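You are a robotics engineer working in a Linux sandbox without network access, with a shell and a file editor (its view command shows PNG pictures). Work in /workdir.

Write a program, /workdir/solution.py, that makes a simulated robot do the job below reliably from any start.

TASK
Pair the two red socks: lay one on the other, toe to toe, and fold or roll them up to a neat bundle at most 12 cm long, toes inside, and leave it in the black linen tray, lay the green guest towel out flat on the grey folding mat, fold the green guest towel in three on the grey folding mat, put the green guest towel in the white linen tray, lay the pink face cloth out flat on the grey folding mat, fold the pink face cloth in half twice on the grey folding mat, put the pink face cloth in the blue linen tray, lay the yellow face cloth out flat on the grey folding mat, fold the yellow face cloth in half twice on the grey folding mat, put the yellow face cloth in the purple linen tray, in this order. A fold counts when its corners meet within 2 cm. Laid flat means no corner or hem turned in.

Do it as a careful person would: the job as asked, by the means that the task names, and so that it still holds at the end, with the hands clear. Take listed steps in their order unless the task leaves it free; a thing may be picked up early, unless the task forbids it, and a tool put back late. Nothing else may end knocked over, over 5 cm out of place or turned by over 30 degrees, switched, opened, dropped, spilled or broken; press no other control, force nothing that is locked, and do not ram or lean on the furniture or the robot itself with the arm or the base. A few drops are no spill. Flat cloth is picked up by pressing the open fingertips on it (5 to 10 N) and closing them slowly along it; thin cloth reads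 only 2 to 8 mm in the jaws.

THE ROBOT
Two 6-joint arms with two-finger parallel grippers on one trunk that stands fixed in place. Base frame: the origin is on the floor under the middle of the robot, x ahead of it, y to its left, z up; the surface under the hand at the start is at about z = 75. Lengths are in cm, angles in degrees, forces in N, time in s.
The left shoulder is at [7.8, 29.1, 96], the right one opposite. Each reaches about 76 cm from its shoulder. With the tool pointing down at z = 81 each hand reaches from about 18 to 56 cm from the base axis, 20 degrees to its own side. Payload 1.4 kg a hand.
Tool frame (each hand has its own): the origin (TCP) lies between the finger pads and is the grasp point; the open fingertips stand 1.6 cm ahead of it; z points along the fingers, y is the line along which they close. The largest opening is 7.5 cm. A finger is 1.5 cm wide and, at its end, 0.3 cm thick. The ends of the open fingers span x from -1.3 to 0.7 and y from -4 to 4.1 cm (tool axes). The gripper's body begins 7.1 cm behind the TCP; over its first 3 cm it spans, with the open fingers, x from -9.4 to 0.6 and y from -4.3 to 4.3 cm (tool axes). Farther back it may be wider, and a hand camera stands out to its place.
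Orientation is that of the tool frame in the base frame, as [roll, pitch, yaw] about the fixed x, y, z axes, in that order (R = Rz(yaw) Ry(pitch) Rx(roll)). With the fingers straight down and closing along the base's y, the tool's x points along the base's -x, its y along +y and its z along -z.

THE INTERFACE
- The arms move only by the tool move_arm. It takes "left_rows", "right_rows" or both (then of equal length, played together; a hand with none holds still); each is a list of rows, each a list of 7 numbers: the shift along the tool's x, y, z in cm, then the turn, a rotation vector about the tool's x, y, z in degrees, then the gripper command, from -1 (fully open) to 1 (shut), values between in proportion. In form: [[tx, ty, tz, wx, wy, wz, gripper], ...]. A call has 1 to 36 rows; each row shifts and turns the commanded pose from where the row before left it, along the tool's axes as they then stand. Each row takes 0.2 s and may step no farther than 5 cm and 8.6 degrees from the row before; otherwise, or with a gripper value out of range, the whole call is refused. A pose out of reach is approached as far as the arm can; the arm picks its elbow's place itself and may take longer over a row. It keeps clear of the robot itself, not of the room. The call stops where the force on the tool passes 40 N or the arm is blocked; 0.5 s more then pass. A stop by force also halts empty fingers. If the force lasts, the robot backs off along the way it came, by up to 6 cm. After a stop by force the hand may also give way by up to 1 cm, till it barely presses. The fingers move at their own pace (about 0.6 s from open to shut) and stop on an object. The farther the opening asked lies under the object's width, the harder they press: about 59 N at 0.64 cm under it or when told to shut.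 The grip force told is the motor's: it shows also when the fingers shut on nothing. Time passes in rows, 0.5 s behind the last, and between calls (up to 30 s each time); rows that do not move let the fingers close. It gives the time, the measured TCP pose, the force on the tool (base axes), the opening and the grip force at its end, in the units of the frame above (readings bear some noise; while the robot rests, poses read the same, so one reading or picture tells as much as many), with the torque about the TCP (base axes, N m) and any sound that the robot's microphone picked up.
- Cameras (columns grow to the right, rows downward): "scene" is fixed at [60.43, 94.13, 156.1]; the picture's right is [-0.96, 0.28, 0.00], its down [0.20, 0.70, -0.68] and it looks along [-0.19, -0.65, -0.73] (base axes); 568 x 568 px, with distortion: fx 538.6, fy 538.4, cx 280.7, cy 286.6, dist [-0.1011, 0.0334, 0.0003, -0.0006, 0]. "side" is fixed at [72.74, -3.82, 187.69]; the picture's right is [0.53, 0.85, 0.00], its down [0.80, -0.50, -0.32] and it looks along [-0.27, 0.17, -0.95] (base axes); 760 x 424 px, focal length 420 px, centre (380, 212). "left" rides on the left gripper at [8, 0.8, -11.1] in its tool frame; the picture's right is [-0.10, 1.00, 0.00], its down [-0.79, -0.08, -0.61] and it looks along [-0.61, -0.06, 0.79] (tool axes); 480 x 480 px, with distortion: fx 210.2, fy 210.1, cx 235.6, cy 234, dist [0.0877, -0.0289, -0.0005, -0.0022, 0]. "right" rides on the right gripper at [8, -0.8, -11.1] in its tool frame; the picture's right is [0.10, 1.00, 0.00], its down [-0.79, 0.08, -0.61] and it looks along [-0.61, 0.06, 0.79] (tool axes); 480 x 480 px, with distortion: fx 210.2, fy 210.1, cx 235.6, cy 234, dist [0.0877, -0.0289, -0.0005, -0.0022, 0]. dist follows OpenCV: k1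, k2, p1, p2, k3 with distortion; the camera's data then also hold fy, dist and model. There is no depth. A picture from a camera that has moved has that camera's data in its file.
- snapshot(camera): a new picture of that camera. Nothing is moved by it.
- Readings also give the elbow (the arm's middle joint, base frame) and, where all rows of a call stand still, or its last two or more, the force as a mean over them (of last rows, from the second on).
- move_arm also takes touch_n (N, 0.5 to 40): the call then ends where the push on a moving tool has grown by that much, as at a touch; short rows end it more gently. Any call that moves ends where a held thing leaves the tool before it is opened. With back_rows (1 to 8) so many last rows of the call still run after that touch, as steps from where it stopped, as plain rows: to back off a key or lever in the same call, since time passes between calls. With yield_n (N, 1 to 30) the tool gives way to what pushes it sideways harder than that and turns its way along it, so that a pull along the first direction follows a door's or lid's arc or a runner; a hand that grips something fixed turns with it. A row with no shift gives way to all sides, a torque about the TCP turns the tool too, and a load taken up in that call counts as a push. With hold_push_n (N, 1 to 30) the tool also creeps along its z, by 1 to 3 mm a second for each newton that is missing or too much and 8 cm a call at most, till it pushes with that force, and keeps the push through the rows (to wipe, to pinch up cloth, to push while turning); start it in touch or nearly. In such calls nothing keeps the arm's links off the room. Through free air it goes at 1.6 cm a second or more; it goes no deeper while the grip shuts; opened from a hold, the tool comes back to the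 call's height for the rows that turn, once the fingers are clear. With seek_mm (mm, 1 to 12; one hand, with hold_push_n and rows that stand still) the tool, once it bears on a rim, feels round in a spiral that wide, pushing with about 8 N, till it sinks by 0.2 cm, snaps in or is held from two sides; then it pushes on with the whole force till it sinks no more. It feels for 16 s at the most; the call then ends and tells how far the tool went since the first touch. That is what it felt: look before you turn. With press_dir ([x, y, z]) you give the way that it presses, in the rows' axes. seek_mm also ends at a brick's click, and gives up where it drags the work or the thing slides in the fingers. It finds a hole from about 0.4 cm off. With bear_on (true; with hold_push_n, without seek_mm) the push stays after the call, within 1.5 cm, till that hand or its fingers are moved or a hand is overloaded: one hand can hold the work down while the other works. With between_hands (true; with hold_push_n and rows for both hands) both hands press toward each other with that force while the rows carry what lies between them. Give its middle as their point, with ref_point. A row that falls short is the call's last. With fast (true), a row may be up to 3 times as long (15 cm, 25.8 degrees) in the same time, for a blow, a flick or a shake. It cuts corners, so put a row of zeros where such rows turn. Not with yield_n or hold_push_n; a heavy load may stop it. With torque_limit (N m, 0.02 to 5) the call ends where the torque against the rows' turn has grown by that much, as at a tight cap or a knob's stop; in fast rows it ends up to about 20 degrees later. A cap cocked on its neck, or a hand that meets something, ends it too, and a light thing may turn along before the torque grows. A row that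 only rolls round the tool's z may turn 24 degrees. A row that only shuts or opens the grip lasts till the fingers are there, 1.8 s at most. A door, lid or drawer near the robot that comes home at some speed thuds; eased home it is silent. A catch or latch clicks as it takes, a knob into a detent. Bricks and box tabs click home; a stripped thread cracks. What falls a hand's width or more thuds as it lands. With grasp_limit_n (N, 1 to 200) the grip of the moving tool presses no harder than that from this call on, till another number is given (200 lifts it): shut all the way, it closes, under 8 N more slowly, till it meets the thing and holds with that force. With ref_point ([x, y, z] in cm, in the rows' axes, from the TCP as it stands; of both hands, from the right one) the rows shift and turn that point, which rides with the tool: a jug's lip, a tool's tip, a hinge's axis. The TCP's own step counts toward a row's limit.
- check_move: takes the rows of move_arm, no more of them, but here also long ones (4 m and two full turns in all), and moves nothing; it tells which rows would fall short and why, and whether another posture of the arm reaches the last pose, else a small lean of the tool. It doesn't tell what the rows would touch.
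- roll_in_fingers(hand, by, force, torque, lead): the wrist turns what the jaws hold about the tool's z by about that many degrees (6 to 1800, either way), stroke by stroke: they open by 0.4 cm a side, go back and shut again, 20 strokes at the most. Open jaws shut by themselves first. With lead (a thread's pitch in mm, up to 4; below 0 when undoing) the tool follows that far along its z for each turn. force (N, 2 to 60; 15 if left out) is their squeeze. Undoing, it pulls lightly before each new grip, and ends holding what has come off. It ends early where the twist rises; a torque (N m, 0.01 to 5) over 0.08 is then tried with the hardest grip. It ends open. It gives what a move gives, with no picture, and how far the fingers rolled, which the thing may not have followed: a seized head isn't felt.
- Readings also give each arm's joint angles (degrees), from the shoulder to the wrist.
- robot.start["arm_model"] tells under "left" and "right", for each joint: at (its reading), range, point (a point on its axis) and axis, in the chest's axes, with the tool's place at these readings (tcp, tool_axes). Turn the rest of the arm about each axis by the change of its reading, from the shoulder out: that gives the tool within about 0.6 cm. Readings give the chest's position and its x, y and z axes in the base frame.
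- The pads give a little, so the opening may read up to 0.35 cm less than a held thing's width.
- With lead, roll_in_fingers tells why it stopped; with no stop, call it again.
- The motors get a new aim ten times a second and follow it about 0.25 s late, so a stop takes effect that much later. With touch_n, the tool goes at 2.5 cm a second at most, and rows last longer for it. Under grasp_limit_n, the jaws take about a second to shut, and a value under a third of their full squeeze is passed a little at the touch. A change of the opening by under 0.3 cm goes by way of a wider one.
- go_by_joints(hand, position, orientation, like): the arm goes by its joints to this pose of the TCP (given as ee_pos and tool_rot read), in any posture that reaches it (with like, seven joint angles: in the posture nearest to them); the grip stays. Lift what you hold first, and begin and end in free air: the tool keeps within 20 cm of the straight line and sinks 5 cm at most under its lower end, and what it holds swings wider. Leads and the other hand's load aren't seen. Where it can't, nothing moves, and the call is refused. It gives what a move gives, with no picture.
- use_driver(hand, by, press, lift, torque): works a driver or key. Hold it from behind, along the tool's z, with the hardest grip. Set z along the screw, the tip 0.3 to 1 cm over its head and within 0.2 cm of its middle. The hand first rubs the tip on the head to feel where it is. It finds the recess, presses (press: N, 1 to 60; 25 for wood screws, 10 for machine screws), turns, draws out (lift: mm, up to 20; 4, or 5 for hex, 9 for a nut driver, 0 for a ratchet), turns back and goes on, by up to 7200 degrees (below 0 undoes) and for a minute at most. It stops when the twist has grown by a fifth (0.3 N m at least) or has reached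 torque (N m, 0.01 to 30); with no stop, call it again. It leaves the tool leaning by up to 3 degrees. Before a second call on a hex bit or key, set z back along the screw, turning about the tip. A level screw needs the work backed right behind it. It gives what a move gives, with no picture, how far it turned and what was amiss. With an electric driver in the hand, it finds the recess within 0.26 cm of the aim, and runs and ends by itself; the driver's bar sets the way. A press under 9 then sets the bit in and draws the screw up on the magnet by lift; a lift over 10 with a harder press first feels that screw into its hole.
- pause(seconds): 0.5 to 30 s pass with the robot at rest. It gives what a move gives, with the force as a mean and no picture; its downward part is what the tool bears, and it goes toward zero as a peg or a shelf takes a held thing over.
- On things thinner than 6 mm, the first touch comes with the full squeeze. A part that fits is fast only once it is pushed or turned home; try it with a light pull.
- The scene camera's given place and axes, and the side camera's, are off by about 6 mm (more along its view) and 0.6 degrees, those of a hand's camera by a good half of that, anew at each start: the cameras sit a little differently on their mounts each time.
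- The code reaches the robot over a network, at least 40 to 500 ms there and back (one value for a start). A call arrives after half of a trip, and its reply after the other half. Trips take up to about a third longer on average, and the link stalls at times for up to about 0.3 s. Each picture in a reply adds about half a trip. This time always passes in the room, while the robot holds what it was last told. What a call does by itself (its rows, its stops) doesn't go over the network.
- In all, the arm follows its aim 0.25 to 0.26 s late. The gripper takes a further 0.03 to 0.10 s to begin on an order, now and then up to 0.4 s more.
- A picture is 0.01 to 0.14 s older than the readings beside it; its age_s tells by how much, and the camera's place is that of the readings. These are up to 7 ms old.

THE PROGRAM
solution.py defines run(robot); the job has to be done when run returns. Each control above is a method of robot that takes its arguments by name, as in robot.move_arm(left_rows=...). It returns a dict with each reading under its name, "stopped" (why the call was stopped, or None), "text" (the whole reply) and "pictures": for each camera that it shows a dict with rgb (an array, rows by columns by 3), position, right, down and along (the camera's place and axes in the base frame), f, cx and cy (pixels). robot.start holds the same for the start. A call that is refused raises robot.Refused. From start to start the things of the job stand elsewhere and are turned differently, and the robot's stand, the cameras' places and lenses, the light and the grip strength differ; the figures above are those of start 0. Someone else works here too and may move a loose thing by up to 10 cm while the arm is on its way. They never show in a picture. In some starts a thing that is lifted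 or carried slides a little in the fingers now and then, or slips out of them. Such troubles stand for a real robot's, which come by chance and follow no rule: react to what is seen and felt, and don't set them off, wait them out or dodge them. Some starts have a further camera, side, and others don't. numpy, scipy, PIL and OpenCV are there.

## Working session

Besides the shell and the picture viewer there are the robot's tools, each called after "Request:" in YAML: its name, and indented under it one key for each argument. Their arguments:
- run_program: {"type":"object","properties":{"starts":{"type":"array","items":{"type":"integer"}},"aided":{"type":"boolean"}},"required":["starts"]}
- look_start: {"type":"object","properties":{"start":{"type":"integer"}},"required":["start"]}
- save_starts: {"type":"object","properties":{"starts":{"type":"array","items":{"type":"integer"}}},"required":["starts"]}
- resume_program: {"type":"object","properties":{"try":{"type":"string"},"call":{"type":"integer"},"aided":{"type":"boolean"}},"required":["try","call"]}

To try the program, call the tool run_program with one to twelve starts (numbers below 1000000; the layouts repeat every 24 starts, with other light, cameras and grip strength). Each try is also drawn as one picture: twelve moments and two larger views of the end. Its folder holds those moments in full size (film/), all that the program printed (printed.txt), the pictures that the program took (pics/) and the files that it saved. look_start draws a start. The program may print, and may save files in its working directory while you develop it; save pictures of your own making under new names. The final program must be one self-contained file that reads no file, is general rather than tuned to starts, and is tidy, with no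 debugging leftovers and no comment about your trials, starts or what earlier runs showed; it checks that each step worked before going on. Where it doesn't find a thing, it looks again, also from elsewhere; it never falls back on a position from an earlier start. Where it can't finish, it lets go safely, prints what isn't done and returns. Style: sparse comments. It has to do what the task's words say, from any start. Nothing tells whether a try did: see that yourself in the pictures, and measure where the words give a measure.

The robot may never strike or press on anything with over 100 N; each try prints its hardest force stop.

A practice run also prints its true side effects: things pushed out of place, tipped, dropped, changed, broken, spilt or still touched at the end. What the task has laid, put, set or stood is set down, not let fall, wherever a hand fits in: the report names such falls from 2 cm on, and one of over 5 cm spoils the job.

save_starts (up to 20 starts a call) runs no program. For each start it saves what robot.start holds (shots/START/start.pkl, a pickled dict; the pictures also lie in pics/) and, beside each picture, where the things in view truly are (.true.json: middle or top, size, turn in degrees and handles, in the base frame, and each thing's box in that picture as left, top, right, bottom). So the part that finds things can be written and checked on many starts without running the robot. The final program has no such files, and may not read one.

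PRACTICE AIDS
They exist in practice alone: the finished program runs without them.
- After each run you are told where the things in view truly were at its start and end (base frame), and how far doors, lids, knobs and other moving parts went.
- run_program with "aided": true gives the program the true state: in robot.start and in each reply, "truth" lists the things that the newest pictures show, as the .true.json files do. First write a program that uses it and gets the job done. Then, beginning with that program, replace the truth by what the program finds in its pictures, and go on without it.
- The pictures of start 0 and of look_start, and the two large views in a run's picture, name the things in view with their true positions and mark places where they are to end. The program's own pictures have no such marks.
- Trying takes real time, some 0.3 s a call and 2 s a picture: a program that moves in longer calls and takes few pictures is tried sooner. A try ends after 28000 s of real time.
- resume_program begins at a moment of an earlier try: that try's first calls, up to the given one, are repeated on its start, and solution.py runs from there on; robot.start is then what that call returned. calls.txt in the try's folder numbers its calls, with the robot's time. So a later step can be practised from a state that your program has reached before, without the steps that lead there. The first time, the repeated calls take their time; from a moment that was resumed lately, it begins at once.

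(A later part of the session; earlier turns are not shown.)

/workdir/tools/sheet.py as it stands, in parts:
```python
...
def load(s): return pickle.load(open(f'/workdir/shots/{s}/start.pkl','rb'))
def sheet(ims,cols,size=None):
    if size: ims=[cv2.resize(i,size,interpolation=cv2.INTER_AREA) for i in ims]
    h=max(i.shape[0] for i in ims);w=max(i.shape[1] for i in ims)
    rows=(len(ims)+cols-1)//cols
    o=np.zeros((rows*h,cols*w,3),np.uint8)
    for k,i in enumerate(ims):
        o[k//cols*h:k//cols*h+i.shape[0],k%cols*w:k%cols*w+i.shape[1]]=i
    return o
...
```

```bash
cd /workdir; cat src/dev.py src/x_prim.py src/x_e1.py
```

```text
import os, pickle, time, json, traceback
class Tap:
    """dev only: records every call"""
    def __init__(self, robot):
        self.r=robot; self.start=robot.start; self.Refused=robot.Refused; self.t0=time.time(); self.truth=robot.start.get('truth'); self.time=robot.start.get('time_s',0)
        self.f=open('log.pkl','wb'); pickle.dump(('start',{},robot.start,0),self.f); self.out=open('say.txt','w'); self.n=0
        self.no=int(os.getcwd().split('start')[-1].split('_')[0]); self.T={}; self.take(robot.start); self.k=0
    def take(self,r):
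        k=0
        for t in r.get('truth',[]):
            n=t['name']
            if n=='red sock': n+=str(k); k+=1
            self.T[n]=t
    def __getattr__(self, name):
        def call(**kw):
            r=getattr(self.r,name)(**kw); self.n+=1
            self.take(r)
            if 'time_s' in r: self.time=r['time_s']
            pickle.dump((name,kw,r,time.time()-self.t0),self.f); self.f.flush()
            if name=='move_arm':
                w=[l for l in r['text'].split('\n') if not l.startswith(('time_s','left_','right_','chest','left joints allow','right joints allow')) and 'changed by as much' not in l]
                if w: self.say('   !',' | '.join(w)[:220])
            return r
        return call
    def say(self,*a):
        print('[#%d %.0f/%.0f]'%(self.n,self.time,time.time()-self.t0),*[np.round(x,2).tolist() if isinstance(x,(np.ndarray,float)) else x for x in a],file=self.out,flush=True)
    def keep(self,tag,view):
        self.k+=1; os.makedirs('v',exist_ok=True)
        d={k:v for k,v in view.__dict__.items() if k not in('ch','free')}; d['free']=view.free>0.5; d['cast']=self.rig.world.cast.get(view.name); d['mat']=self.rig.world.x[:3].copy(); d['T']=dict(self.T); d['n']=self.n
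        pickle.dump(d,open('v/%03d_%s_%s.pkl'%(self.k,tag,view.name),'wb'))
TIP=vec(0,0,1.6)
def gripv(cm): return 1-2*cm/7.5
def tip_pose(tip,R): return tip-R@TIP,R
def options(rig,h,tip,close,leans=(0,10,20,-10,28,-20,35),need=7):
    for lean in leans:
        c=[(min(rig.slack(h,*tip_pose(tip+UP*z,tool_frame(close+s,lean))) for z in (0,8)),s) for s in (90,-90)]
        sl,s=max(c)
        if sl>need: return close+s,lean
    return None
def reach_pose(rig,h,tip,yaw,lean0=0,need=5):
    best=None
    az=heading(tip[:2]-arm_base(h))
    for t in range(0,100,3):
        R=rot(at(-perp(toward(az))*t,0))@tool_frame(yaw,lean0)
        s=rig.slack(h,*tip_pose(tip,R))
        if s>need: return tip_pose(tip,R)
        if best is None or s>best[0]: best=(s,tip_pose(tip,R))
    return best[1]
def transit(rig,goals,grip=None,fast=True):
    k=2.0 if fast else 1
    tr={};Q={}
    for h,g in goals.items():
        a=inverse(h,*rig.aim(h)); b=inverse(h,*g); Q[h]=(a,b)
    n=1
    for h,(a,b) in Q.items():
        P=[forward(h,a+(b-a)*t)[:2] for t in np.linspace(0,1,11)]
        n=max(n,max(max(norm(v[0]-u[0])/4.5,norm(rotvec(u[1].T@v[1]))/8) for u,v in zip(P,P[1:]))*10/k)
    n=math.ceil(n)
    for h,(a,b) in Q.items():
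        z0=min(rig.aim(h)[0][2],goals[h][0][2]); tr[h]=[]
        for t in np.linspace(0,1,n+1)[1:]:
            p,R,_=forward(h,a+(b-a)*t); p[2]=max(p[2],z0+min(3*min(t,1-t)*n,max(0,84-z0)))
            tr[h].append((p,R,rig.grip[h] if grip is None else grip))
    return rig.play(tr,**({'fast':True} if fast else {}))
def tipof(rig,h): p,R=rig.pose(h); return p+R@TIP
def pick(tap,rig,spec,opening=4,push=6,mode='push',hover=3.5,depth=0.4,pics=True):
    """spec: hand->(xy,closing heading)"""
    P={}
    for h,(xy,c) in spec.items():
        o=None
        for dc in (0,15,-15,30,-30,45,-45,60,-60,75,-75,90):
            o=options(rig,h,at(xy,MAT_Z),c+dc)
            if o: break
        if not o: raise Failed('reach %s %s'%(h,xy))
        P[h]=(xy,tool_frame(*o),o)
    transit(rig,{h:tip_pose(at(v[0],MAT_Z+hover),v[1]) for h,v in P.items()},gripv(opening))
    if pics:
        for h in P: tap.keep('hover',rig.look(h))
    if mode=='push':
        for h,v in P.items():
            rig.go({h:tip_pose(at(v[0],MAT_Z+1.2),v[1])},step=2)
            s=rig.go({h:tip_pose(at(v[0],MAT_Z-1.2),v[1])},step=0.5,touch_n=4)
            tap.say('touch',h,v[2],tipof(rig,h),rig.now[h+'_contact_force'])
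        rig.play({h:[(*rig.aim(h),g) for g in (gripv(opening/2),1,1)] for h in P},hold_push_n=push)
    else:
        rig.go({h:[tip_pose(at(v[0],MAT_Z+0.8),v[1]),tip_pose(at(v[0],MAT_Z-depth),v[1]),tip_pose(at(v[0],MAT_Z-depth),v[1])] for h,v in P.items()},step=1.5)
        for h,v in P.items(): tap.say('down',h,v[2],depth,tipof(rig,h),rig.now[h+'_contact_force'])
        rig.play({h:[(*rig.aim(h),1)] for h in P})
    for h in P:
        tap.say('shut',h,tipof(rig,h),rig.now[h+'_contact_force'],rig.gap(h),rig.now[h+'_gripper_force'])
        if mode=='push': rig.command[h]=(at(rig.command[h][0],rig.reading(h)[0][2]),rig.command[h][1])
        if pics: tap.keep('shut',rig.look(h))
    return {h:v[2] for h,v in P.items()}
def carry(rig,paths,O,step=3.5,grip=None):
    """paths: hand->list of tips; O: hand->(yaw,lean)"""
    return rig.go({h:[reach_pose(rig,h,t,*O[h]) for t in p] for h,p in paths.items()},step=step,grip=grip)
def release(rig,hs,opening=3,up=5):
    rig.play({h:[(*rig.aim(h),gripv(opening))] for h in hs})
    rig.go({h:(rig.aim(h)[0]+UP*up,rig.aim(h)[1]) for h in hs},step=2.5)
def parkpose(h): return vec(20,44*SIDE[h],98),tool_frame(30*SIDE[h],5)
def survey(tap,rig,tag,h='right',other=True):
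    m=rig.world.x[:2]; p=at(m+vec(-1,4*SIDE[h]),100); o=[k for k in HANDS if k!=h][0]
    g={h:reach_pose(rig,h,p-UP*1.6,heading(p[:2]-arm_base(h))*0.0),o:parkpose(o)}
    transit(rig,g,OPEN)
    v=rig.look(h); tap.keep(tag,v); tap.keep(tag,rig.look('scene')); return v
def setup(robot):
    tap=Tap(robot); rig=Rig(tap); tap.rig=rig; d=robot.start
    rig.world.find_mat(rig.mask_arms(View('scene',d['pictures']['scene'])))
    for c in ('scene','left','right'): rig.view_of(c,d['pictures'][c],tips=c in HANDS)
    def T(name,key='own_corners'):
        off=at(rig.world.x[:2]-np.array(tap.T['grey folding mat']['top'][:2]),0)
        return np.array(tap.T[name][key])+off
    return tap,rig,T
def sock_ends(T,n):
    c=T(n)[:,:2]; neck=T(n,'neck')[:2]; bend=(c[1]+neck)/2; cuff=(c[2]+c[3])/2
    toe=c[0]+vec(1.6,0.0); return toe,bend,cuff
def socks(tap,rig,T,mode,opening,inset,depth):
    ta,ba,ca=sock_ends(T,'red sock1'); tb,bb,cb=sock_ends(T,'red sock0')
    g=lambda e,b:e+unit(b-e)*inset
    O=pick(tap,rig,{'left':(g(ca,ba),heading(ca-ba)),'right':(g(ta,ba),heading(ta-ba))},opening,mode=mode,depth=depth)
    A={'left':g(ca,ba),'right':g(ta,ba)}; B={'left':g(cb,bb),'right':g(tb,bb)}
    carry(rig,{h:[at(A[h],85),at(B[h]+vec(7,0),85)] for h in HANDS},O)
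    tap.keep('carry',rig.look('scene')); tap.say('gaps',rig.gap('left'),rig.gap('right'))
    carry(rig,{h:[at(B[h]+vec(4,0),79),at(B[h],76.5)] for h in HANDS},O,step=2)
    release(rig,HANDS); survey(tap,rig,'paired')
    tap.say('paired',T('red sock0'),T('red sock1'))
    tb,bb,cb=sock_ends(T,'red sock0')
    s=g(tb,bb); e=bb+unit(cb-bb)*(norm(s-bb)-1)
    O=pick(tap,rig,{'right':(s,heading(tb-bb))},opening+1,mode=mode,depth=depth)
    O2={'right':(O['right'][0]+wrap(heading(cb-bb)-heading(bb-tb)),0)}
    path=[at(s+(e-s)*t,76.8+math.sin(math.pi*t)*9) for t in np.linspace(0,1,8)[1:]]
    rig.go({'right':[reach_pose(rig,'right',p,O['right'][0]+(O2['right'][0]-O['right'][0])*t) for p,t in zip(path,np.linspace(0,1,8)[1:])]})
    tap.say('gap',rig.gap('right')); release(rig,['right']); survey(tap,rig,'half')
    tap.say('half',T('red sock0'),T('red sock1'))
    _,_,cb=sock_ends(T,'red sock0'); s=cb+unit(bb-cb)*(inset+1); e=bb+unit(cb-bb)*1.5
    transit(rig,{'right':parkpose('right')})
    O=pick(tap,rig,{'left':(s,heading(cb-bb))},7,mode=mode,depth=depth)
    carry(rig,{'left':[at(s+(e-s)*t,77.5+math.sin(math.pi*t)*6) for t in np.linspace(0,1,7)[1:]]},O)
    tap.say('gap',rig.gap('left')); release(rig,['left'],5); survey(tap,rig,'bundle')
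    tap.say('bundle',T('red sock0'),T('red sock1'),tap.T['red sock0']['top_z'],tap.T['red sock1']['top_z'])
def clear(tap,rig,T):
    w=T('linen towel','top')
    for n,dx in (('red sock0',-5),('red sock1',5)):
        t,b,c=sock_ends(T,n)
        O=pick(tap,rig,{'left':(b+unit(c-b)*2,90)},6,mode='pos',pics=False,depth=0.5)
        carry(rig,{'left':[at(b,96),at(w[:2]+vec(dx,0),96),at(w[:2]+vec(dx,0),81)]},O,step=4.5); release(rig,['left'],6)
def lay(tap,rig,h,O,end,direction,length,tag):
    p=tipof(rig,h); d=toward(direction); top=MAT_Z+length+1
    s=end-d*length*0.9
    carry(rig,{h:[at(p,min(top,95)),at(s,top)]},O,step=4.5); tap.keep(tag+'hang',rig.look('scene')); tap.keep(tag+'hang',rig.look(h)); tap.say('gap',rig.gap(h))
    carry(rig,{h:[at(s+d*length*0.9*t,top+(MAT_Z+1.5-top)*t) for t in (0.25,0.5,0.75,1)]},O); release(rig,[h]); survey(tap,rig,tag)
def cloth(tap,rig,T,name,size,opening,mode):
    m=rig.world.x[:2].copy(); clear(tap,rig,T)
    h='right' if 'green' not in name else 'left'; s=-SIDE[h]
    transit(rig,{k:parkpose(k) for k in HANDS if k!=h})
    c=T(name,'centre')[:2]
    if h=='left': c=c+unit(arm_base(h)-c)*4
    O=pick(tap,rig,{h:(c,heading(c-arm_base(h))+90)},7.5,mode='push',hover=8,pics=False)
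    O={h:(0,0)}
    lay(tap,rig,h,O,m+vec(0,-s*14),-90*s,size*1.0,'one')
    C=T(name); c=T(name,'centre'); tap.say('one',C,tap.T[name]['lies_open'])
    k=np.argmax(s*C[:,1]); h='left' if s>0 else 'right'; s=-s
    transit(rig,{k:parkpose(k) for k in HANDS if k!=h})
    O=pick(tap,rig,{h:(C[k,:2]+unit(c[:2]-C[k,:2])*1.2,heading(C[k]-c))},opening,mode=mode)
    lay(tap,rig,h,{h:(0,0)},m+vec(0,-s*18),-90*s,size*1.42,'two')
    C=T(name); c=T(name,'centre'); tap.say('two',C,tap.T[name]['lies_open'])
    a,b=(k,(k+2)%4) if C[k,1]>C[(k+2)%4,1] else ((k+2)%4,k)
    O=pick(tap,rig,{hh:(C[i,:2]+unit(c[:2]-C[i,:2])*1.2,heading(C[i]-c)) for hh,i in (('left',a),('right',b))},opening,mode=mode)
    w=size*1.414/2-2
    P=lambda x,z:{hh:at(m+vec(x,SIDE[hh]*w),z) for hh in HANDS}
    O={hh:(0,0) for hh in HANDS}
    carry(rig,{hh:[at(tipof(rig,hh),88),P(6,76+size*.8)[hh]] for hh in HANDS},O); tap.keep('diag',rig.look('scene')); tap.say('diag',T(name),rig.gap('left'),rig.gap('right'),tipof(rig,'left'),tipof(rig,'right'))
    carry(rig,{hh:[P(-10,77)[hh]] for hh in HANDS},O,step=3); release(rig,HANDS); survey(tap,rig,'tri')
    tap.say('tri',T(name),tap.T[name]['lies_open'])
def run(robot):
    tap,rig,T=setup(robot)
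    try:
        n=tap.no
        S={1:('push',4,1.2,0),6:('pos',4,1.2,0.4),10:('pos',6,2.0,0.7),13:('push',6,2.0,0),14:('pos',3,2.5,0.2),18:('push',3,2.5,0)}
        K={25:('pink face cloth',26,4,'push'),30:('pink face cloth',26,3,'pos'),34:('pink face cloth',26,5,'pos'),37:('green guest towel',32,4,'push'),38:('green guest towel',32,4,'pos'),23:('green guest towel',32,5,'pos')}
        if n in S: socks(tap,rig,T,*S[n])
        else: cloth(tap,rig,T,*K[n])
    except Exception: tap.say(traceback.format_exc())
```

```bash
cd /workdir; for s in 25 30 34 37 38 23; do echo == $s; cut -c1-260 runs/005_start$s/say.txt | tail -n +7; ls runs/005_start$s/v | tr '\n' ' '; done 2>&1 | head -150
```

```text
== 25
[#9 17/52] shut left [43.78, 4.71, 75.26] [2.0, 0.8, 10.4] 0.44 7.7
[#16 31/104] touch right (-1.7634087457118568, 0) [37.9, -31.19, 76.37] [1.7, -0.7, 3.0]
[#17 34/120] shut right [37.9, -31.04, 76.24] [-0.6, 0.2, 6.1] 1.69 47.3
[#20 38/160] gap 1.54
[#26 46/212] one [[32.13, -3.8, 76.4], [30.63, -13.1, 75.6], [28.13, -15.0, 75.6], [37.63, -3.8, 75.8]] 0.25
[#31 56/227] touch left (23.629377730656813, 0) [32.45, -4.85, 76.03] [-0.3, 0.4, 1.8]
[#32 58/233] shut left [32.56, -4.93, 75.63] [0.8, -1.1, 3.6] 0.02 39.9
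[#36 61/246] gap 0.02
[#42 72/261] two [[32.57, -3.37, 75.6], [30.57, -13.07, 75.6], [28.07, -14.97, 75.6], [37.67, -3.67, 75.7]] 0.26
[#43 76/266]    ! left hand out of reach, approached as far as the arm can: row 9 (row 9: the arm would meet the other arm; short by 3.4 cm and 1.0 degrees) | right hand out of reach, approached as far as the arm can: row 9 (row 9: the ar
[#46 78/276]    ! left hand out of reach, approached as far as the arm can: row 1 (row 1: the arm would meet the other arm; short by 0.6 cm and 0.0 degrees)
[#47 79/280]    ! left hand out of reach, approached as far as the arm can: row 1 (row 1: the arm would meet the other arm; short by 0.4 cm and 0.0 degrees)
[#47 79/280] touch left (19.872175819243907, 0) [34.35, -2.15, 79.23] [0.5, 0.1, 0.1]
[#48 80/283]    ! right hand out of reach, approached as far as the arm can: row 1 (row 1: the arm would meet the other arm; short by 0.9 cm and 1.0 degrees)
[#49 82/286]    ! right hand out of reach, approached as far as the arm can: row 1 (row 1: the arm would meet the other arm; short by 0.5 cm and 0.0 degrees)
[#49 82/286] touch right (-246.25050550713325, 0) [29.48, -14.17, 78.53] [0.3, -0.6, 0.6]
[#50 83/292] shut left [34.47, -2.2, 78.77] [0.2, -0.2, 1.1] 0.02 40.1
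[#51 83/295] shut right [29.46, -14.15, 78.0] [-0.4, -0.8, 1.3] 0.0 40.5
[#53 86/302]    ! left hand out of reach, approached as far as the arm can: row 1 (row 1: the arm would meet the other arm; short by 0.4 cm and 1.0 degrees) | right hand out of reach, approached as far as the arm can: row 1 (row 1: the ar
[#54 86/305] diag [[32.41, -3.28, 75.6], [30.41, -12.98, 75.6], [27.61, -15.98, 75.6], [37.51, -3.58, 75.7]] 0.02 0.0 [34.45, -2.12, 78.89] [29.5, -14.1, 78.18]
[#60 94/323] tri [[32.45, -3.26, 75.6], [30.45, -12.96, 75.6], [27.65, -15.96, 75.6], [37.55, -3.56, 75.7]] 0.27
001_onehang_scene.pkl 002_onehang_right.pkl 003_one_right.pkl 004_one_scene.pkl 005_hover_left.pkl 006_shut_left.pkl 007_twohang_scene.pkl 008_twohang_left.pkl 009_two_right.pkl 010_two_scene.pkl 011_hover_left.pkl 012_hover_right.pkl 013_shut_left.pkl 014_shut_right.pkl 015_diag_scene.pkl 016_tri_right.pkl 017_tri_scene.pkl == 30
[#8 16/67] down left (0, 10) 0.5 [45.85, 3.64, 75.46] [0.3, -0.3, 8.8]
[#9 22/97] shut left [46.0, 3.33, 75.48] [-0.9, -0.3, 8.5] 0.44 9.7
[#16 33/136] touch right (-2.8676233321586295, 0) [39.0, -31.82, 76.43] [-0.1, 0.3, 2.5]
[#17 35/151] shut right [38.97, -31.81, 76.22] [-0.5, -0.2, 7.1] 1.69 53.1
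[#20 38/181] gap 1.58
[#26 46/224] one [[26.56, -7.65, 77.8], [29.46, -14.15, 75.9], [31.16, -20.55, 75.3], [34.36, -1.65, 76.0]] 0.31
[#30 52/235] down left (2.806370251788252, 0) 0.4 [34.73, -3.13, 75.49] [2.9, -0.6, 14.7]
[#31 54/242] shut left [34.79, -3.64, 75.49] [1.8, -0.7, 11.9] 0.39 52.9
[#35 57/257] gap 0.37
[#41 65/282] two [[38.06, 3.11, 75.8], [40.56, -9.09, 75.6], [26.96, 1.51, 77.5], [35.16, 22.21, 75.6]] 0.64
[#45 68/289] down left (9.1301764822787, 0) 0.4 [35.36, 20.81, 75.41] [-0.4, 1.2, 11.3]
[#45 68/289] down right (10.548065418142102, 0) 0.4 [40.5, -7.79, 75.52] [1.4, 0.6, 16.9]
[#46 74/316] shut left [35.39, 20.39, 75.42] [1.3, -0.4, 10.0] 0.48 16.3
[#47 74/318] shut right [40.26, -7.88, 75.53] [1.7, 0.3, 16.2] 0.36 53.6
[#50 77/331] diag [[42.84, 1.05, 82.9], [41.74, -14.75, 94.5], [34.64, 0.55, 83.9], [40.94, 17.75, 95.6]] 0.41 0.36 [40.71, 17.38, 96.67] [40.62, -14.32, 96.33]
[#56 82/350] tri [[38.35, 0.75, 76.4], [25.75, -15.35, 75.6], [29.35, 0.45, 75.6], [24.35, 19.05, 75.7]] 0.66
001_onehang_scene.pkl 002_onehang_right.pkl 003_one_right.pkl 004_one_scene.pkl 005_hover_left.pkl 006_shut_left.pkl 007_twohang_scene.pkl 008_twohang_left.pkl 009_two_right.pkl 010_two_scene.pkl 011_hover_left.pkl 012_hover_right.pkl 013_shut_left.pkl 014_shut_right.pkl 015_diag_scene.pkl 016_tri_right.pkl 017_tri_scene.pkl == 34
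[#17 34/163] shut right [33.22, -31.41, 76.73] [-0.4, -1.1, 5.5] 1.95 53.1
[#20 37/193] gap 1.77
[#26 45/238] one [[28.73, -5.5, 78.0], [31.23, -13.8, 75.6], [30.53, -18.0, 75.6], [33.63, -5.6, 76.3]] 0.24
[#30 52/250] down left (226.63657704161673, 0) 0.4 [30.67, -6.44, 75.9] [-1.3, -0.1, 11.1]
[#31 53/258] shut left [31.28, -6.74, 76.13] [-0.5, -0.8, 12.5] 0.25 56.0
[#35 59/283] gap 0.23
[#41 71/329] two [[38.57, 23.16, 76.3], [40.87, 2.66, 75.6], [32.37, -4.54, 76.3], [41.77, 0.46, 78.5]] 0.47
[#45 75/343] down left (-11.63363399894044, 0) 0.4 [38.85, 21.73, 75.73] [1.6, -0.4, 8.7]
[#45 75/343] down right (-14.162168055312776, 0) 0.4 [32.55, -2.98, 76.19] [1.8, -6.7, 28.8]
[#46 77/356] shut left [38.74, 21.08, 75.6] [-0.2, -2.2, 7.8] 0.25 55.9
[#47 77/359] shut right [32.59, -1.74, 76.2] [1.5, -0.1, 23.3] 0.34 56.2
[#50 80/375] diag [[40.05, 16.41, 97.0], [43.55, -3.09, 90.3], [40.45, -12.19, 97.7], [45.95, -3.69, 92.9]] 0.24 0.28 [41.22, 16.69, 97.26] [40.79, -12.46, 96.98]
[#56 86/397] tri [[26.35, 14.5, 75.6], [32.45, -3.2, 77.3], [24.35, -13.8, 78.9], [32.25, -4.9, 76.9]] 0.33
001_onehang_scene.pkl 002_onehang_right.pkl 003_one_right.pkl 004_one_scene.pkl 005_hover_left.pkl 006_shut_left.pkl 007_twohang_scene.pkl 008_twohang_left.pkl 009_two_right.pkl 010_two_scene.pkl 011_hover_left.pkl 012_hover_right.pkl 013_shut_left.pkl 014_shut_right.pkl 015_diag_scene.pkl 016_tri_right.pkl 017_tri_scene.pkl == 37
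[#8 14/55] down left (0, 10) 0.5 [30.76, 3.52, 82.66] [-0.3, 0.1, 0.1]
[#9 15/57] shut left [30.69, 3.59, 82.56] [0.0, -0.6, 0.3] 0.0 40.9
[#10 16/58]    ! left hand out of reach, approached as far as the arm can: row 1 (row 1: the arm would meet the other arm; short by 2.4 cm and 2.0 degrees)
[#12 19/61]    ! left hand out of reach, approached as far as the arm can: row 1 (row 1: the arm would meet the other arm; short by 1.6 cm and 0.0 degrees) | the left forearm leant on something, up to 5 N
[#16 25/77] touch left (-20.531793698712676, 20) [56.54, 11.29, 76.88] [-1.1, 0.9, 2.8]
[#17 28/92] shut left [56.93, 11.66, 76.68] [-2.7, 1.9, 6.1] 1.37 53.8
[#20 31/114] gap 1.33
[#26 40/162] one [[38.94, 2.8, 75.6], [37.44, -11.9, 76.1], [31.34, 2.7, 79.0], [41.14, 19.3, 75.8]] 0.29
[#31 46/177] touch right (-1.2521673752038538, 0) [37.55, -10.87, 76.17] [0.3, 1.2, 2.1]
[#32 48/191] shut right [37.6, -10.76, 76.05] [2.2, 1.1, 6.3] 0.22 53.9
[#36 52/224] gap 0.24
[#42 66/277] two [[46.23, 5.06, 76.2], [35.03, -17.24, 76.1], [23.93, 19.66, 75.6], [37.83, 21.36, 75.6]] 0.6
[#47 72/290] touch left (-7.6867216814683275, 0) [37.7, 20.15, 75.77] [-0.4, -0.1, 2.6]
[#49 74/302] touch right (-1.5412186437238944, 0) [35.07, -15.83, 75.89] [0.9, 0.0, 2.1]
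[#50 81/338] shut left [37.55, 19.76, 75.64] [0.0, -1.7, 7.1] 0.44 53.6
[#51 81/342] shut right [35.17, -15.45, 75.77] [0.1, 0.4, 8.1] 0.34 16.7
[#54 84/362] diag [[46.06, -6.91, 83.5], [40.36, -18.41, 103.1], [35.66, 13.49, 82.9], [40.46, 22.29, 101.3]] 0.43 0.32 [40.96, 22.38, 101.22] [40.91, -18.46, 101.3]
[#60 91/391] tri [[42.66, -7.11, 75.9], [24.36, -19.81, 76.8], [29.76, 13.59, 76.0], [24.66, 25.09, 76.1]] 0.73
001_onehang_scene.pkl 002_onehang_left.pkl 003_one_right.pkl 004_one_scene.pkl 005_hover_right.pkl 006_shut_right.pkl 007_twohang_scene.pkl 008_twohang_right.pkl 009_two_right.pkl 010_two_scene.pkl 011_hover_left.pkl 012_hover_right.pkl 013_shut_left.pkl 014_shut_right.pkl 015_diag_scene.pkl 016_tri_right.pkl 017_tri_scene.pkl == 38
[#8 15/59] down left (0, 10) 0.5 [29.45, 1.57, 82.95] [-1.4, 0.3, -0.1]
[#9 16/60] shut left [29.49, 1.5, 82.88] [-0.2, -0.2, -1.6] 0.0 44.5
[#10 18/62]    ! left hand out of reach, approached as far as the arm can: row 1 (row 1: the arm would meet the other arm; short by 4.2 cm and 4.0 degrees)
[#12 20/65]    ! left hand out of reach, approached as far as the arm can: row 1 (row 1: the arm would meet the other arm; short by 2.5 cm and 0.0 degrees)
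[#16 27/79] touch left (-21.975932230200556, 20) [58.0, 8.81, 76.05] [-0.3, -0.4, 1.0]
[#17 30/93] shut left [58.19, 8.5, 75.73] [-0.4, -0.8, 8.6] 0.82 45.6
[#20 33/114] gap 0.82
[#26 43/155] one [[44.31, 4.42, 76.0], [43.71, -10.08, 76.9], [34.21, -3.38, 76.4], [29.81, 18.52, 75.6]] 0.39
[#30 49/170] down right (18.853158764419106, 0) 0.4 [43.34, -9.29, 76.27] [3.3, -2.7, 24.6]
[#31 50/176] shut right [42.88, -8.46, 76.25] [0.2, 0.6, 20.8] 0.58 58.0
[#35 54/209] gap 0.39
[#41 64/248] two [[35.05, -4.66, 75.6], [34.95, -17.46, 76.5], [27.15, 14.54, 75.7], [47.05, 19.84, 75.6]] 0.42
[#45 70/264] down left (-29.18080605249986, 0) 0.4 [46.57, 18.8, 75.47] [3.2, -0.7, 15.8]
[#45 70/264] down right (-9.080072864026718, 0) 0.4 [34.89, -16.35, 75.99] [1.4, -4.1, 27.8]
[#46 72/271] shut left [45.87, 17.6, 75.39] [0.2, -3.5, 14.4] 0.25 58.0
[#47 72/274] shut right [35.02, -15.06, 76.05] [2.4, 1.5, 27.3] 0.4 57.9
[#50 75/297] diag [[39.37, -5.68, 80.7], [40.27, -18.38, 102.1], [35.37, 10.52, 81.3], [39.27, 24.02, 101.9]] 0.25 0.4 [40.36, 22.59, 101.02] [40.26, -18.71, 101.53]
[#56 83/328] tri [[34.66, -5.49, 75.6], [21.86, -19.59, 75.9], [31.06, 10.61, 75.6], [22.16, 24.81, 77.9]] 0.51
001_onehang_scene.pkl 002_onehang_left.pkl 003_one_right.pkl 004_one_scene.pkl 005_hover_right.pkl 006_shut_right.pkl 007_twohang_scene.pkl 008_twohang_right.pkl 009_two_right.pkl 010_two_scene.pkl 011_hover_left.pkl 012_hover_right.pkl 013_shut_left.pkl 014_shut_right.pkl 015_diag_scene.pkl 016_tri_right.pkl 017_tri_scene.pkl == 23
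[#8 12/16] down left (0, 10) 0.5 [45.69, 2.45, 75.34] [-0.5, 0.5, 8.7]
[#9 18/47] shut left [45.79, 2.24, 75.39] [-0.7, -0.5, 7.2] 0.41 21.1
[#16 32/96] touch left (-21.173940576803744, 28) [58.75, 9.4, 75.89] [0.4, -0.4, 1.7]
[#17 39/125] shut left [59.25, 9.13, 75.66] [-2.2, -0.2, 7.5] 0.84 18.3
[#20 43/146] gap 0.82
[#26 53/187] one [[32.54, -1.65, 76.8], [42.94, -10.15, 75.7], [31.64, -1.95, 76.3], [28.04, 20.15, 75.6]] 0.43
[#30 60/200] down right (29.419076151748385, 0) 0.4 [42.24, -9.5, 75.8] [1.4, -1.1, 16.0]
[#31 62/210] shut right [41.71, -8.75, 75.77] [0.2, 0.7, 15.8] 0.88 59.2
[#35 67/240] gap 0.67
[#41 83/298] two [[32.59, 4.19, 75.8], [31.79, -18.91, 75.6], [28.19, 3.49, 76.0], [36.79, 14.69, 75.8]] 0.5
[#45 90/309] down left (-13.877529803208006, 0) 0.4 [36.7, 13.41, 75.18] [2.7, 1.4, 16.7]
[#45 90/309] down right (-2.759107658620266, 0) 0.4 [31.58, -17.84, 75.68] [3.3, -4.2, 24.0]
[#46 92/324] shut left [36.31, 11.83, 75.17] [0.1, -4.2, 14.1] 0.37 60.1
[#47 92/327] shut right [31.79, -16.04, 75.69] [1.6, 2.3, 21.9] 0.71 49.3
[#50 96/355] diag [[40.42, -6.56, 83.0], [40.02, -20.46, 101.5], [34.02, 4.24, 89.1], [39.02, 21.14, 102.0]] 0.33 0.73 [40.59, 21.07, 100.96] [40.23, -17.84, 101.59]
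[#56 109/409] tri [[36.11, -6.66, 75.6], [19.51, -21.16, 75.9], [24.41, 3.64, 75.6], [23.11, 18.84, 75.6]] 0.59
001_onehang_scene.pkl 002_onehang_left.pkl 003_one_right.pkl 004_one_scene.pkl 005_hover_right.pkl 006_shut_right.pkl 007_twohang_scene.pkl 008_twohang_right.pkl 009_two_right.pkl 010_two_scene.pkl 011_hover_left.pkl 012_hover_right.pkl 013_shut_left.pkl 014_shut_right.pkl 015_diag_scene.pkl 016_tri_right.pkl 017_tri_scene.pkl 
```

```bash
cd /workdir; python3 - <<'E'
import json
t=json.load(open('shots/0/pics/000_scene.true.json'))
t=t if isinstance(t,list) else t.get('things',t)
for x in t:
    if 'cloth' in x['name'] or 'towel' in x['name'] or 'sock' in x['name'] or 'tray' in x['name'] or 'mat' in x['name']: print(json.dumps(x)[:900])
E
cat tools/sheet.py tools/lg.py
```

```text
{"name": "linen sock", "top": [71.2, 40.1, 75.4], "size": [15.4, 15.4], "yaw": 102.0}
{"name": "red sock", "centre": [26.3, 3.8, 75.7], "corners": [[18.5, -8.4, 75.8], [23.2, -8.6, 75.9], [29.8, 18.6, 75.8], [24.3, 17.4, 76.0]], "top_z": 76.5, "own_corners": [[18.8, -8.7, 75.8], [32.4, 1.3, 75.8], [29.8, 18.6, 75.8], [24.3, 17.4, 76.0]], "lies_open": 1.0, "neck": [25.0, 1.2, 75.4], "box": [284, 181, 342, 265]}
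{"name": "red sock", "centre": [43.6, 9.7, 75.7], "corners": [[37.3, -3.3, 75.8], [41.9, -3.0, 75.9], [45.6, 24.8, 75.8], [40.2, 23.1, 76.0]], "top_z": 76.5, "own_corners": [[37.6, -3.5, 75.8], [50.0, 7.9, 75.8], [45.6, 24.8, 75.8], [40.2, 23.1, 76.0]], "lies_open": 1.0, "neck": [42.7, 7.0, 75.4], "box": [214, 206, 277, 301]}
{"name": "green guest towel", "centre": [63.0, 19.0, 77.6], "corners": [[54.6, 8.6, 75.4], [60.7, 6.6, 75.6], [68.6, 28.4, 76.4], [64.1, 30.1, 76.1]], "top_z": 82.5, "own_corners": [[64.6, 26.9, 75.3], [71.3, 18.8, 75.7], [54.6, 8.6, 75.4], [66.5, 24.7, 80.6]], "lies_open": 0.22, "box": [119, 252, 194, 343]}
{"name": "grey folding mat", "top": [34.0, 7.2, 75.3], "size": [43.0, 34.0], "yaw": 90.0}
{"name": "linen towel", "top": [33.0, 38.7, 75.4], "size": [16.6, 29.4], "yaw": -90.0}
{"name": "pink face cloth", "centre": [30.8, -25.2, 77.0], "corners": [[23.2, -33.8, 75.7], [33.9, -33.5, 76.4], [36.3, -17.5, 75.3], [24.7, -19.0, 76.2]], "top_z": 81.1, "own_corners": [[24.7, -19.0, 76.2], [28.1, -26.4, 75.3], [23.2, -33.8, 75.7], [28.0, -17.8, 75.8]], "lies_open": 0.31, "box": [238, 132, 288, 174]}
{"name": "yellow face cloth", "centre": [63.2, -6.9, 76.8], "corners": [[54.7, -15.9, 76.4], [55.5, -17.0, 77.1], [72.9, -8.3, 77.5], [63.8, 3.3, 75.5]], "top_z": 80.6, "own_corners": [[72.9, -8.3, 77.5], [67.7, -13.6, 75.3], [55.5, -17.0, 77.1], [69.3, -1.5, 75.3]], "lies_open": 0.31, "box": [101, 181, 178, 249]}
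{"name": "white linen tray", "centre": [33.0, 38.7, 76.5], "size": [17.2, 30.0, 3.0], "yaw": -90.0, "tilt": 0, "foot_top_z": [75.0, 78.0], "box": [249, 286, 432, 399]}
import pickle,cv2,numpy as np,sys
def load(s): return pickle.load(open(f'/workdir/shots/{s}/start.pkl','rb'))
def sheet(ims,cols,size=None):
    if size: ims=[cv2.resize(i,size,interpolation=cv2.INTER_AREA) for i in ims]
    h=max(i.shape[0] for i in ims);w=max(i.shape[1] for i in ims)
    rows=(len(ims)+cols-1)//cols
    o=np.zeros((rows*h,cols*w,3),np.uint8)
    for k,i in enumerate(ims):
        o[k//cols*h:k//cols*h+i.shape[0],k%cols*w:k%cols*w+i.shape[1]]=i
    return o
if __name__=='__main__':
    for a in (0,12):
        ims=[]
        for s in range(a,a+12):
            im=load(s)['pictures']['scene']['rgb'][:,:,::-1].copy()
            cv2.putText(im,str(s),(5,30),0,1,(255,255,255),2)
            ims.append(im)
        cv2.imwrite(f'/workdir/view/scene{a}.png',sheet(ims,4,(480,480)))
import pickle,glob,sys
import numpy as np, cv2
sys.path.insert(0,'/workdir/tools')
from sheet import sheet
def log(run):
    out=[]
    with open(f'/workdir/runs/{run}/log.pkl','rb') as f:
        while True:
            try: out.append(pickle.load(f))
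            except Exception: break
    return out
def extra(r):
    return [l for l in r['text'].split('\n') if not l.startswith(('time_s','left_','right_','chest','left joints allow','right joints allow'))]
```

```bash
cd /workdir; cat > tools/vs.py <<'E'
import pickle,glob,sys,cv2,numpy as np,os
sys.path.insert(0,'/workdir/tools')
from sheet import sheet
def lv(f): return pickle.load(open(f,'rb'))
def pic(f,size=None):
    d=lv(f); im=d['rgb'][:,:,::-1].copy()
    if size: im=cv2.resize(im,(size,size),interpolation=cv2.INTER_AREA)
    cv2.putText(im,f.split('/')[-3].split('_start')[-1]+' '+os.path.basename(f)[:-4],(4,16),0,0.5,(0,255,255),1)
    return im
if __name__=='__main__':
    fs=[f for p in sys.argv[3:] for f in sorted(glob.glob('/workdir/runs/'+p))]
    cv2.imwrite('/workdir/view/a.png',sheet([pic(f,int(sys.argv[2])) for f in fs],int(sys.argv[1]))); print(len(fs))
E
python3 tools/vs.py 6 330 '005_start30/v/00[139]*' '005_start30/v/007*' '005_start30/v/01[56]*' '005_start34/v/00[139]*' '005_start34/v/007*' '005_start34/v/01[56]*' '005_start37/v/00[139]*' '005_start37/v/007*' '005_start37/v/01[56]*' '005_start38/v/00[139]*' '005_start38/v/007*' '005_start38/v/01[56]*'
```

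```text
24
```

View /workdir/view/a.png

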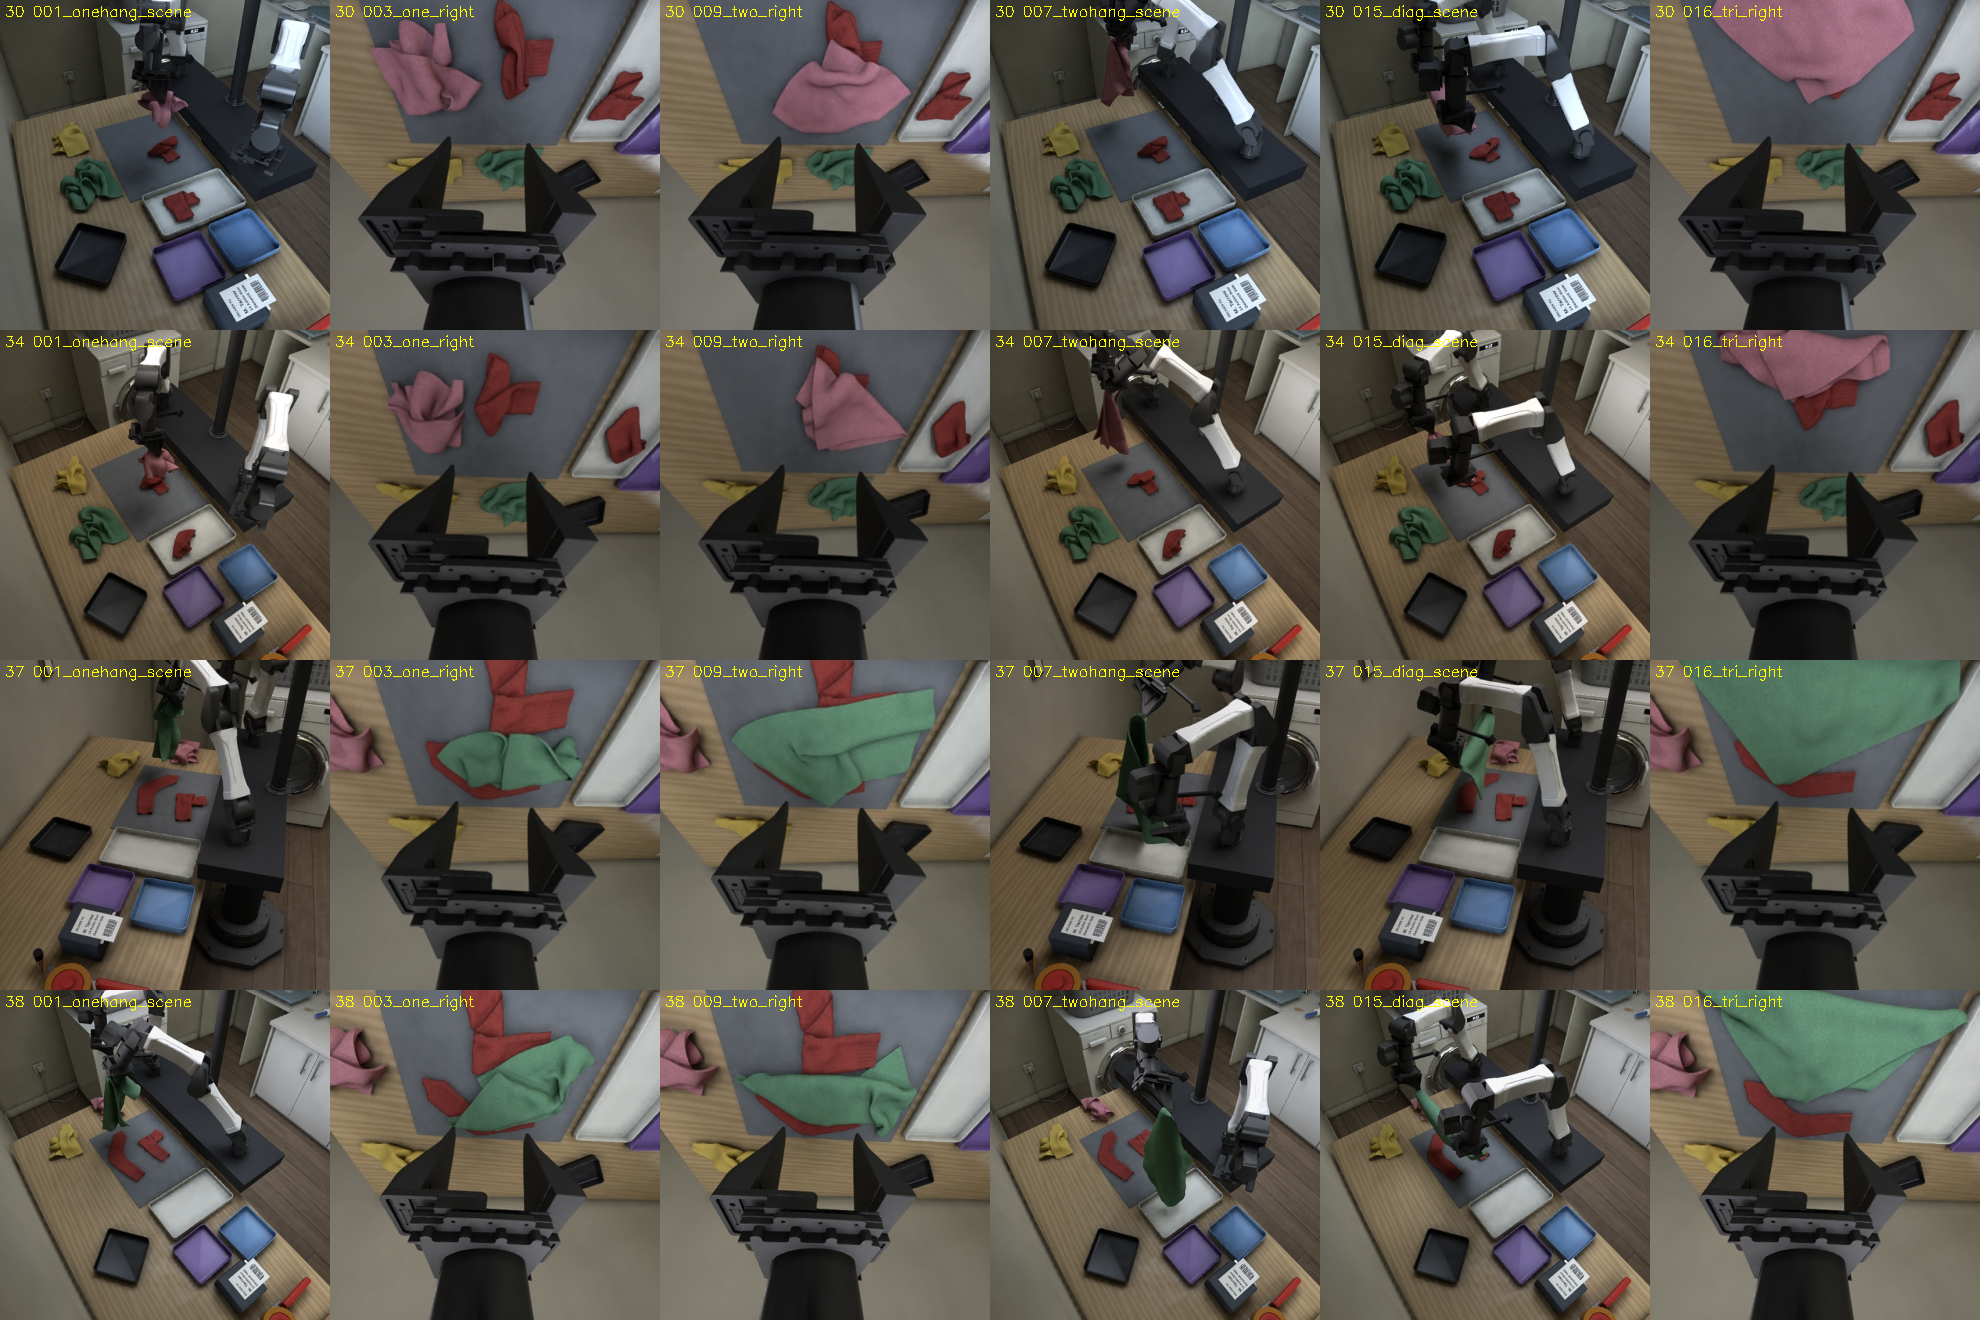

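```bash
cd /workdir; ls runs/005_start1/v; python3 tools/vs.py 6 330 '005_start1/v/*hover*' '005_start1/v/*paired_r*' '005_start1/v/*half_r*' '005_start1/v/*bundle*' '005_start14/v/00[1-4]*' '005_start14/v/*paired_r*'  '005_start10/v/00[1-4]*' '005_start10/v/*paired_r*'
```

```text
001_hover_left.pkl
002_hover_right.pkl
003_shut_left.pkl
004_shut_right.pkl
005_carry_scene.pkl
006_paired_right.pkl
007_paired_scene.pkl
008_hover_right.pkl
009_shut_right.pkl
010_half_right.pkl
011_half_scene.pkl
012_hover_left.pkl
013_shut_left.pkl
014_bundle_right.pkl
015_bundle_scene.pkl
18
```

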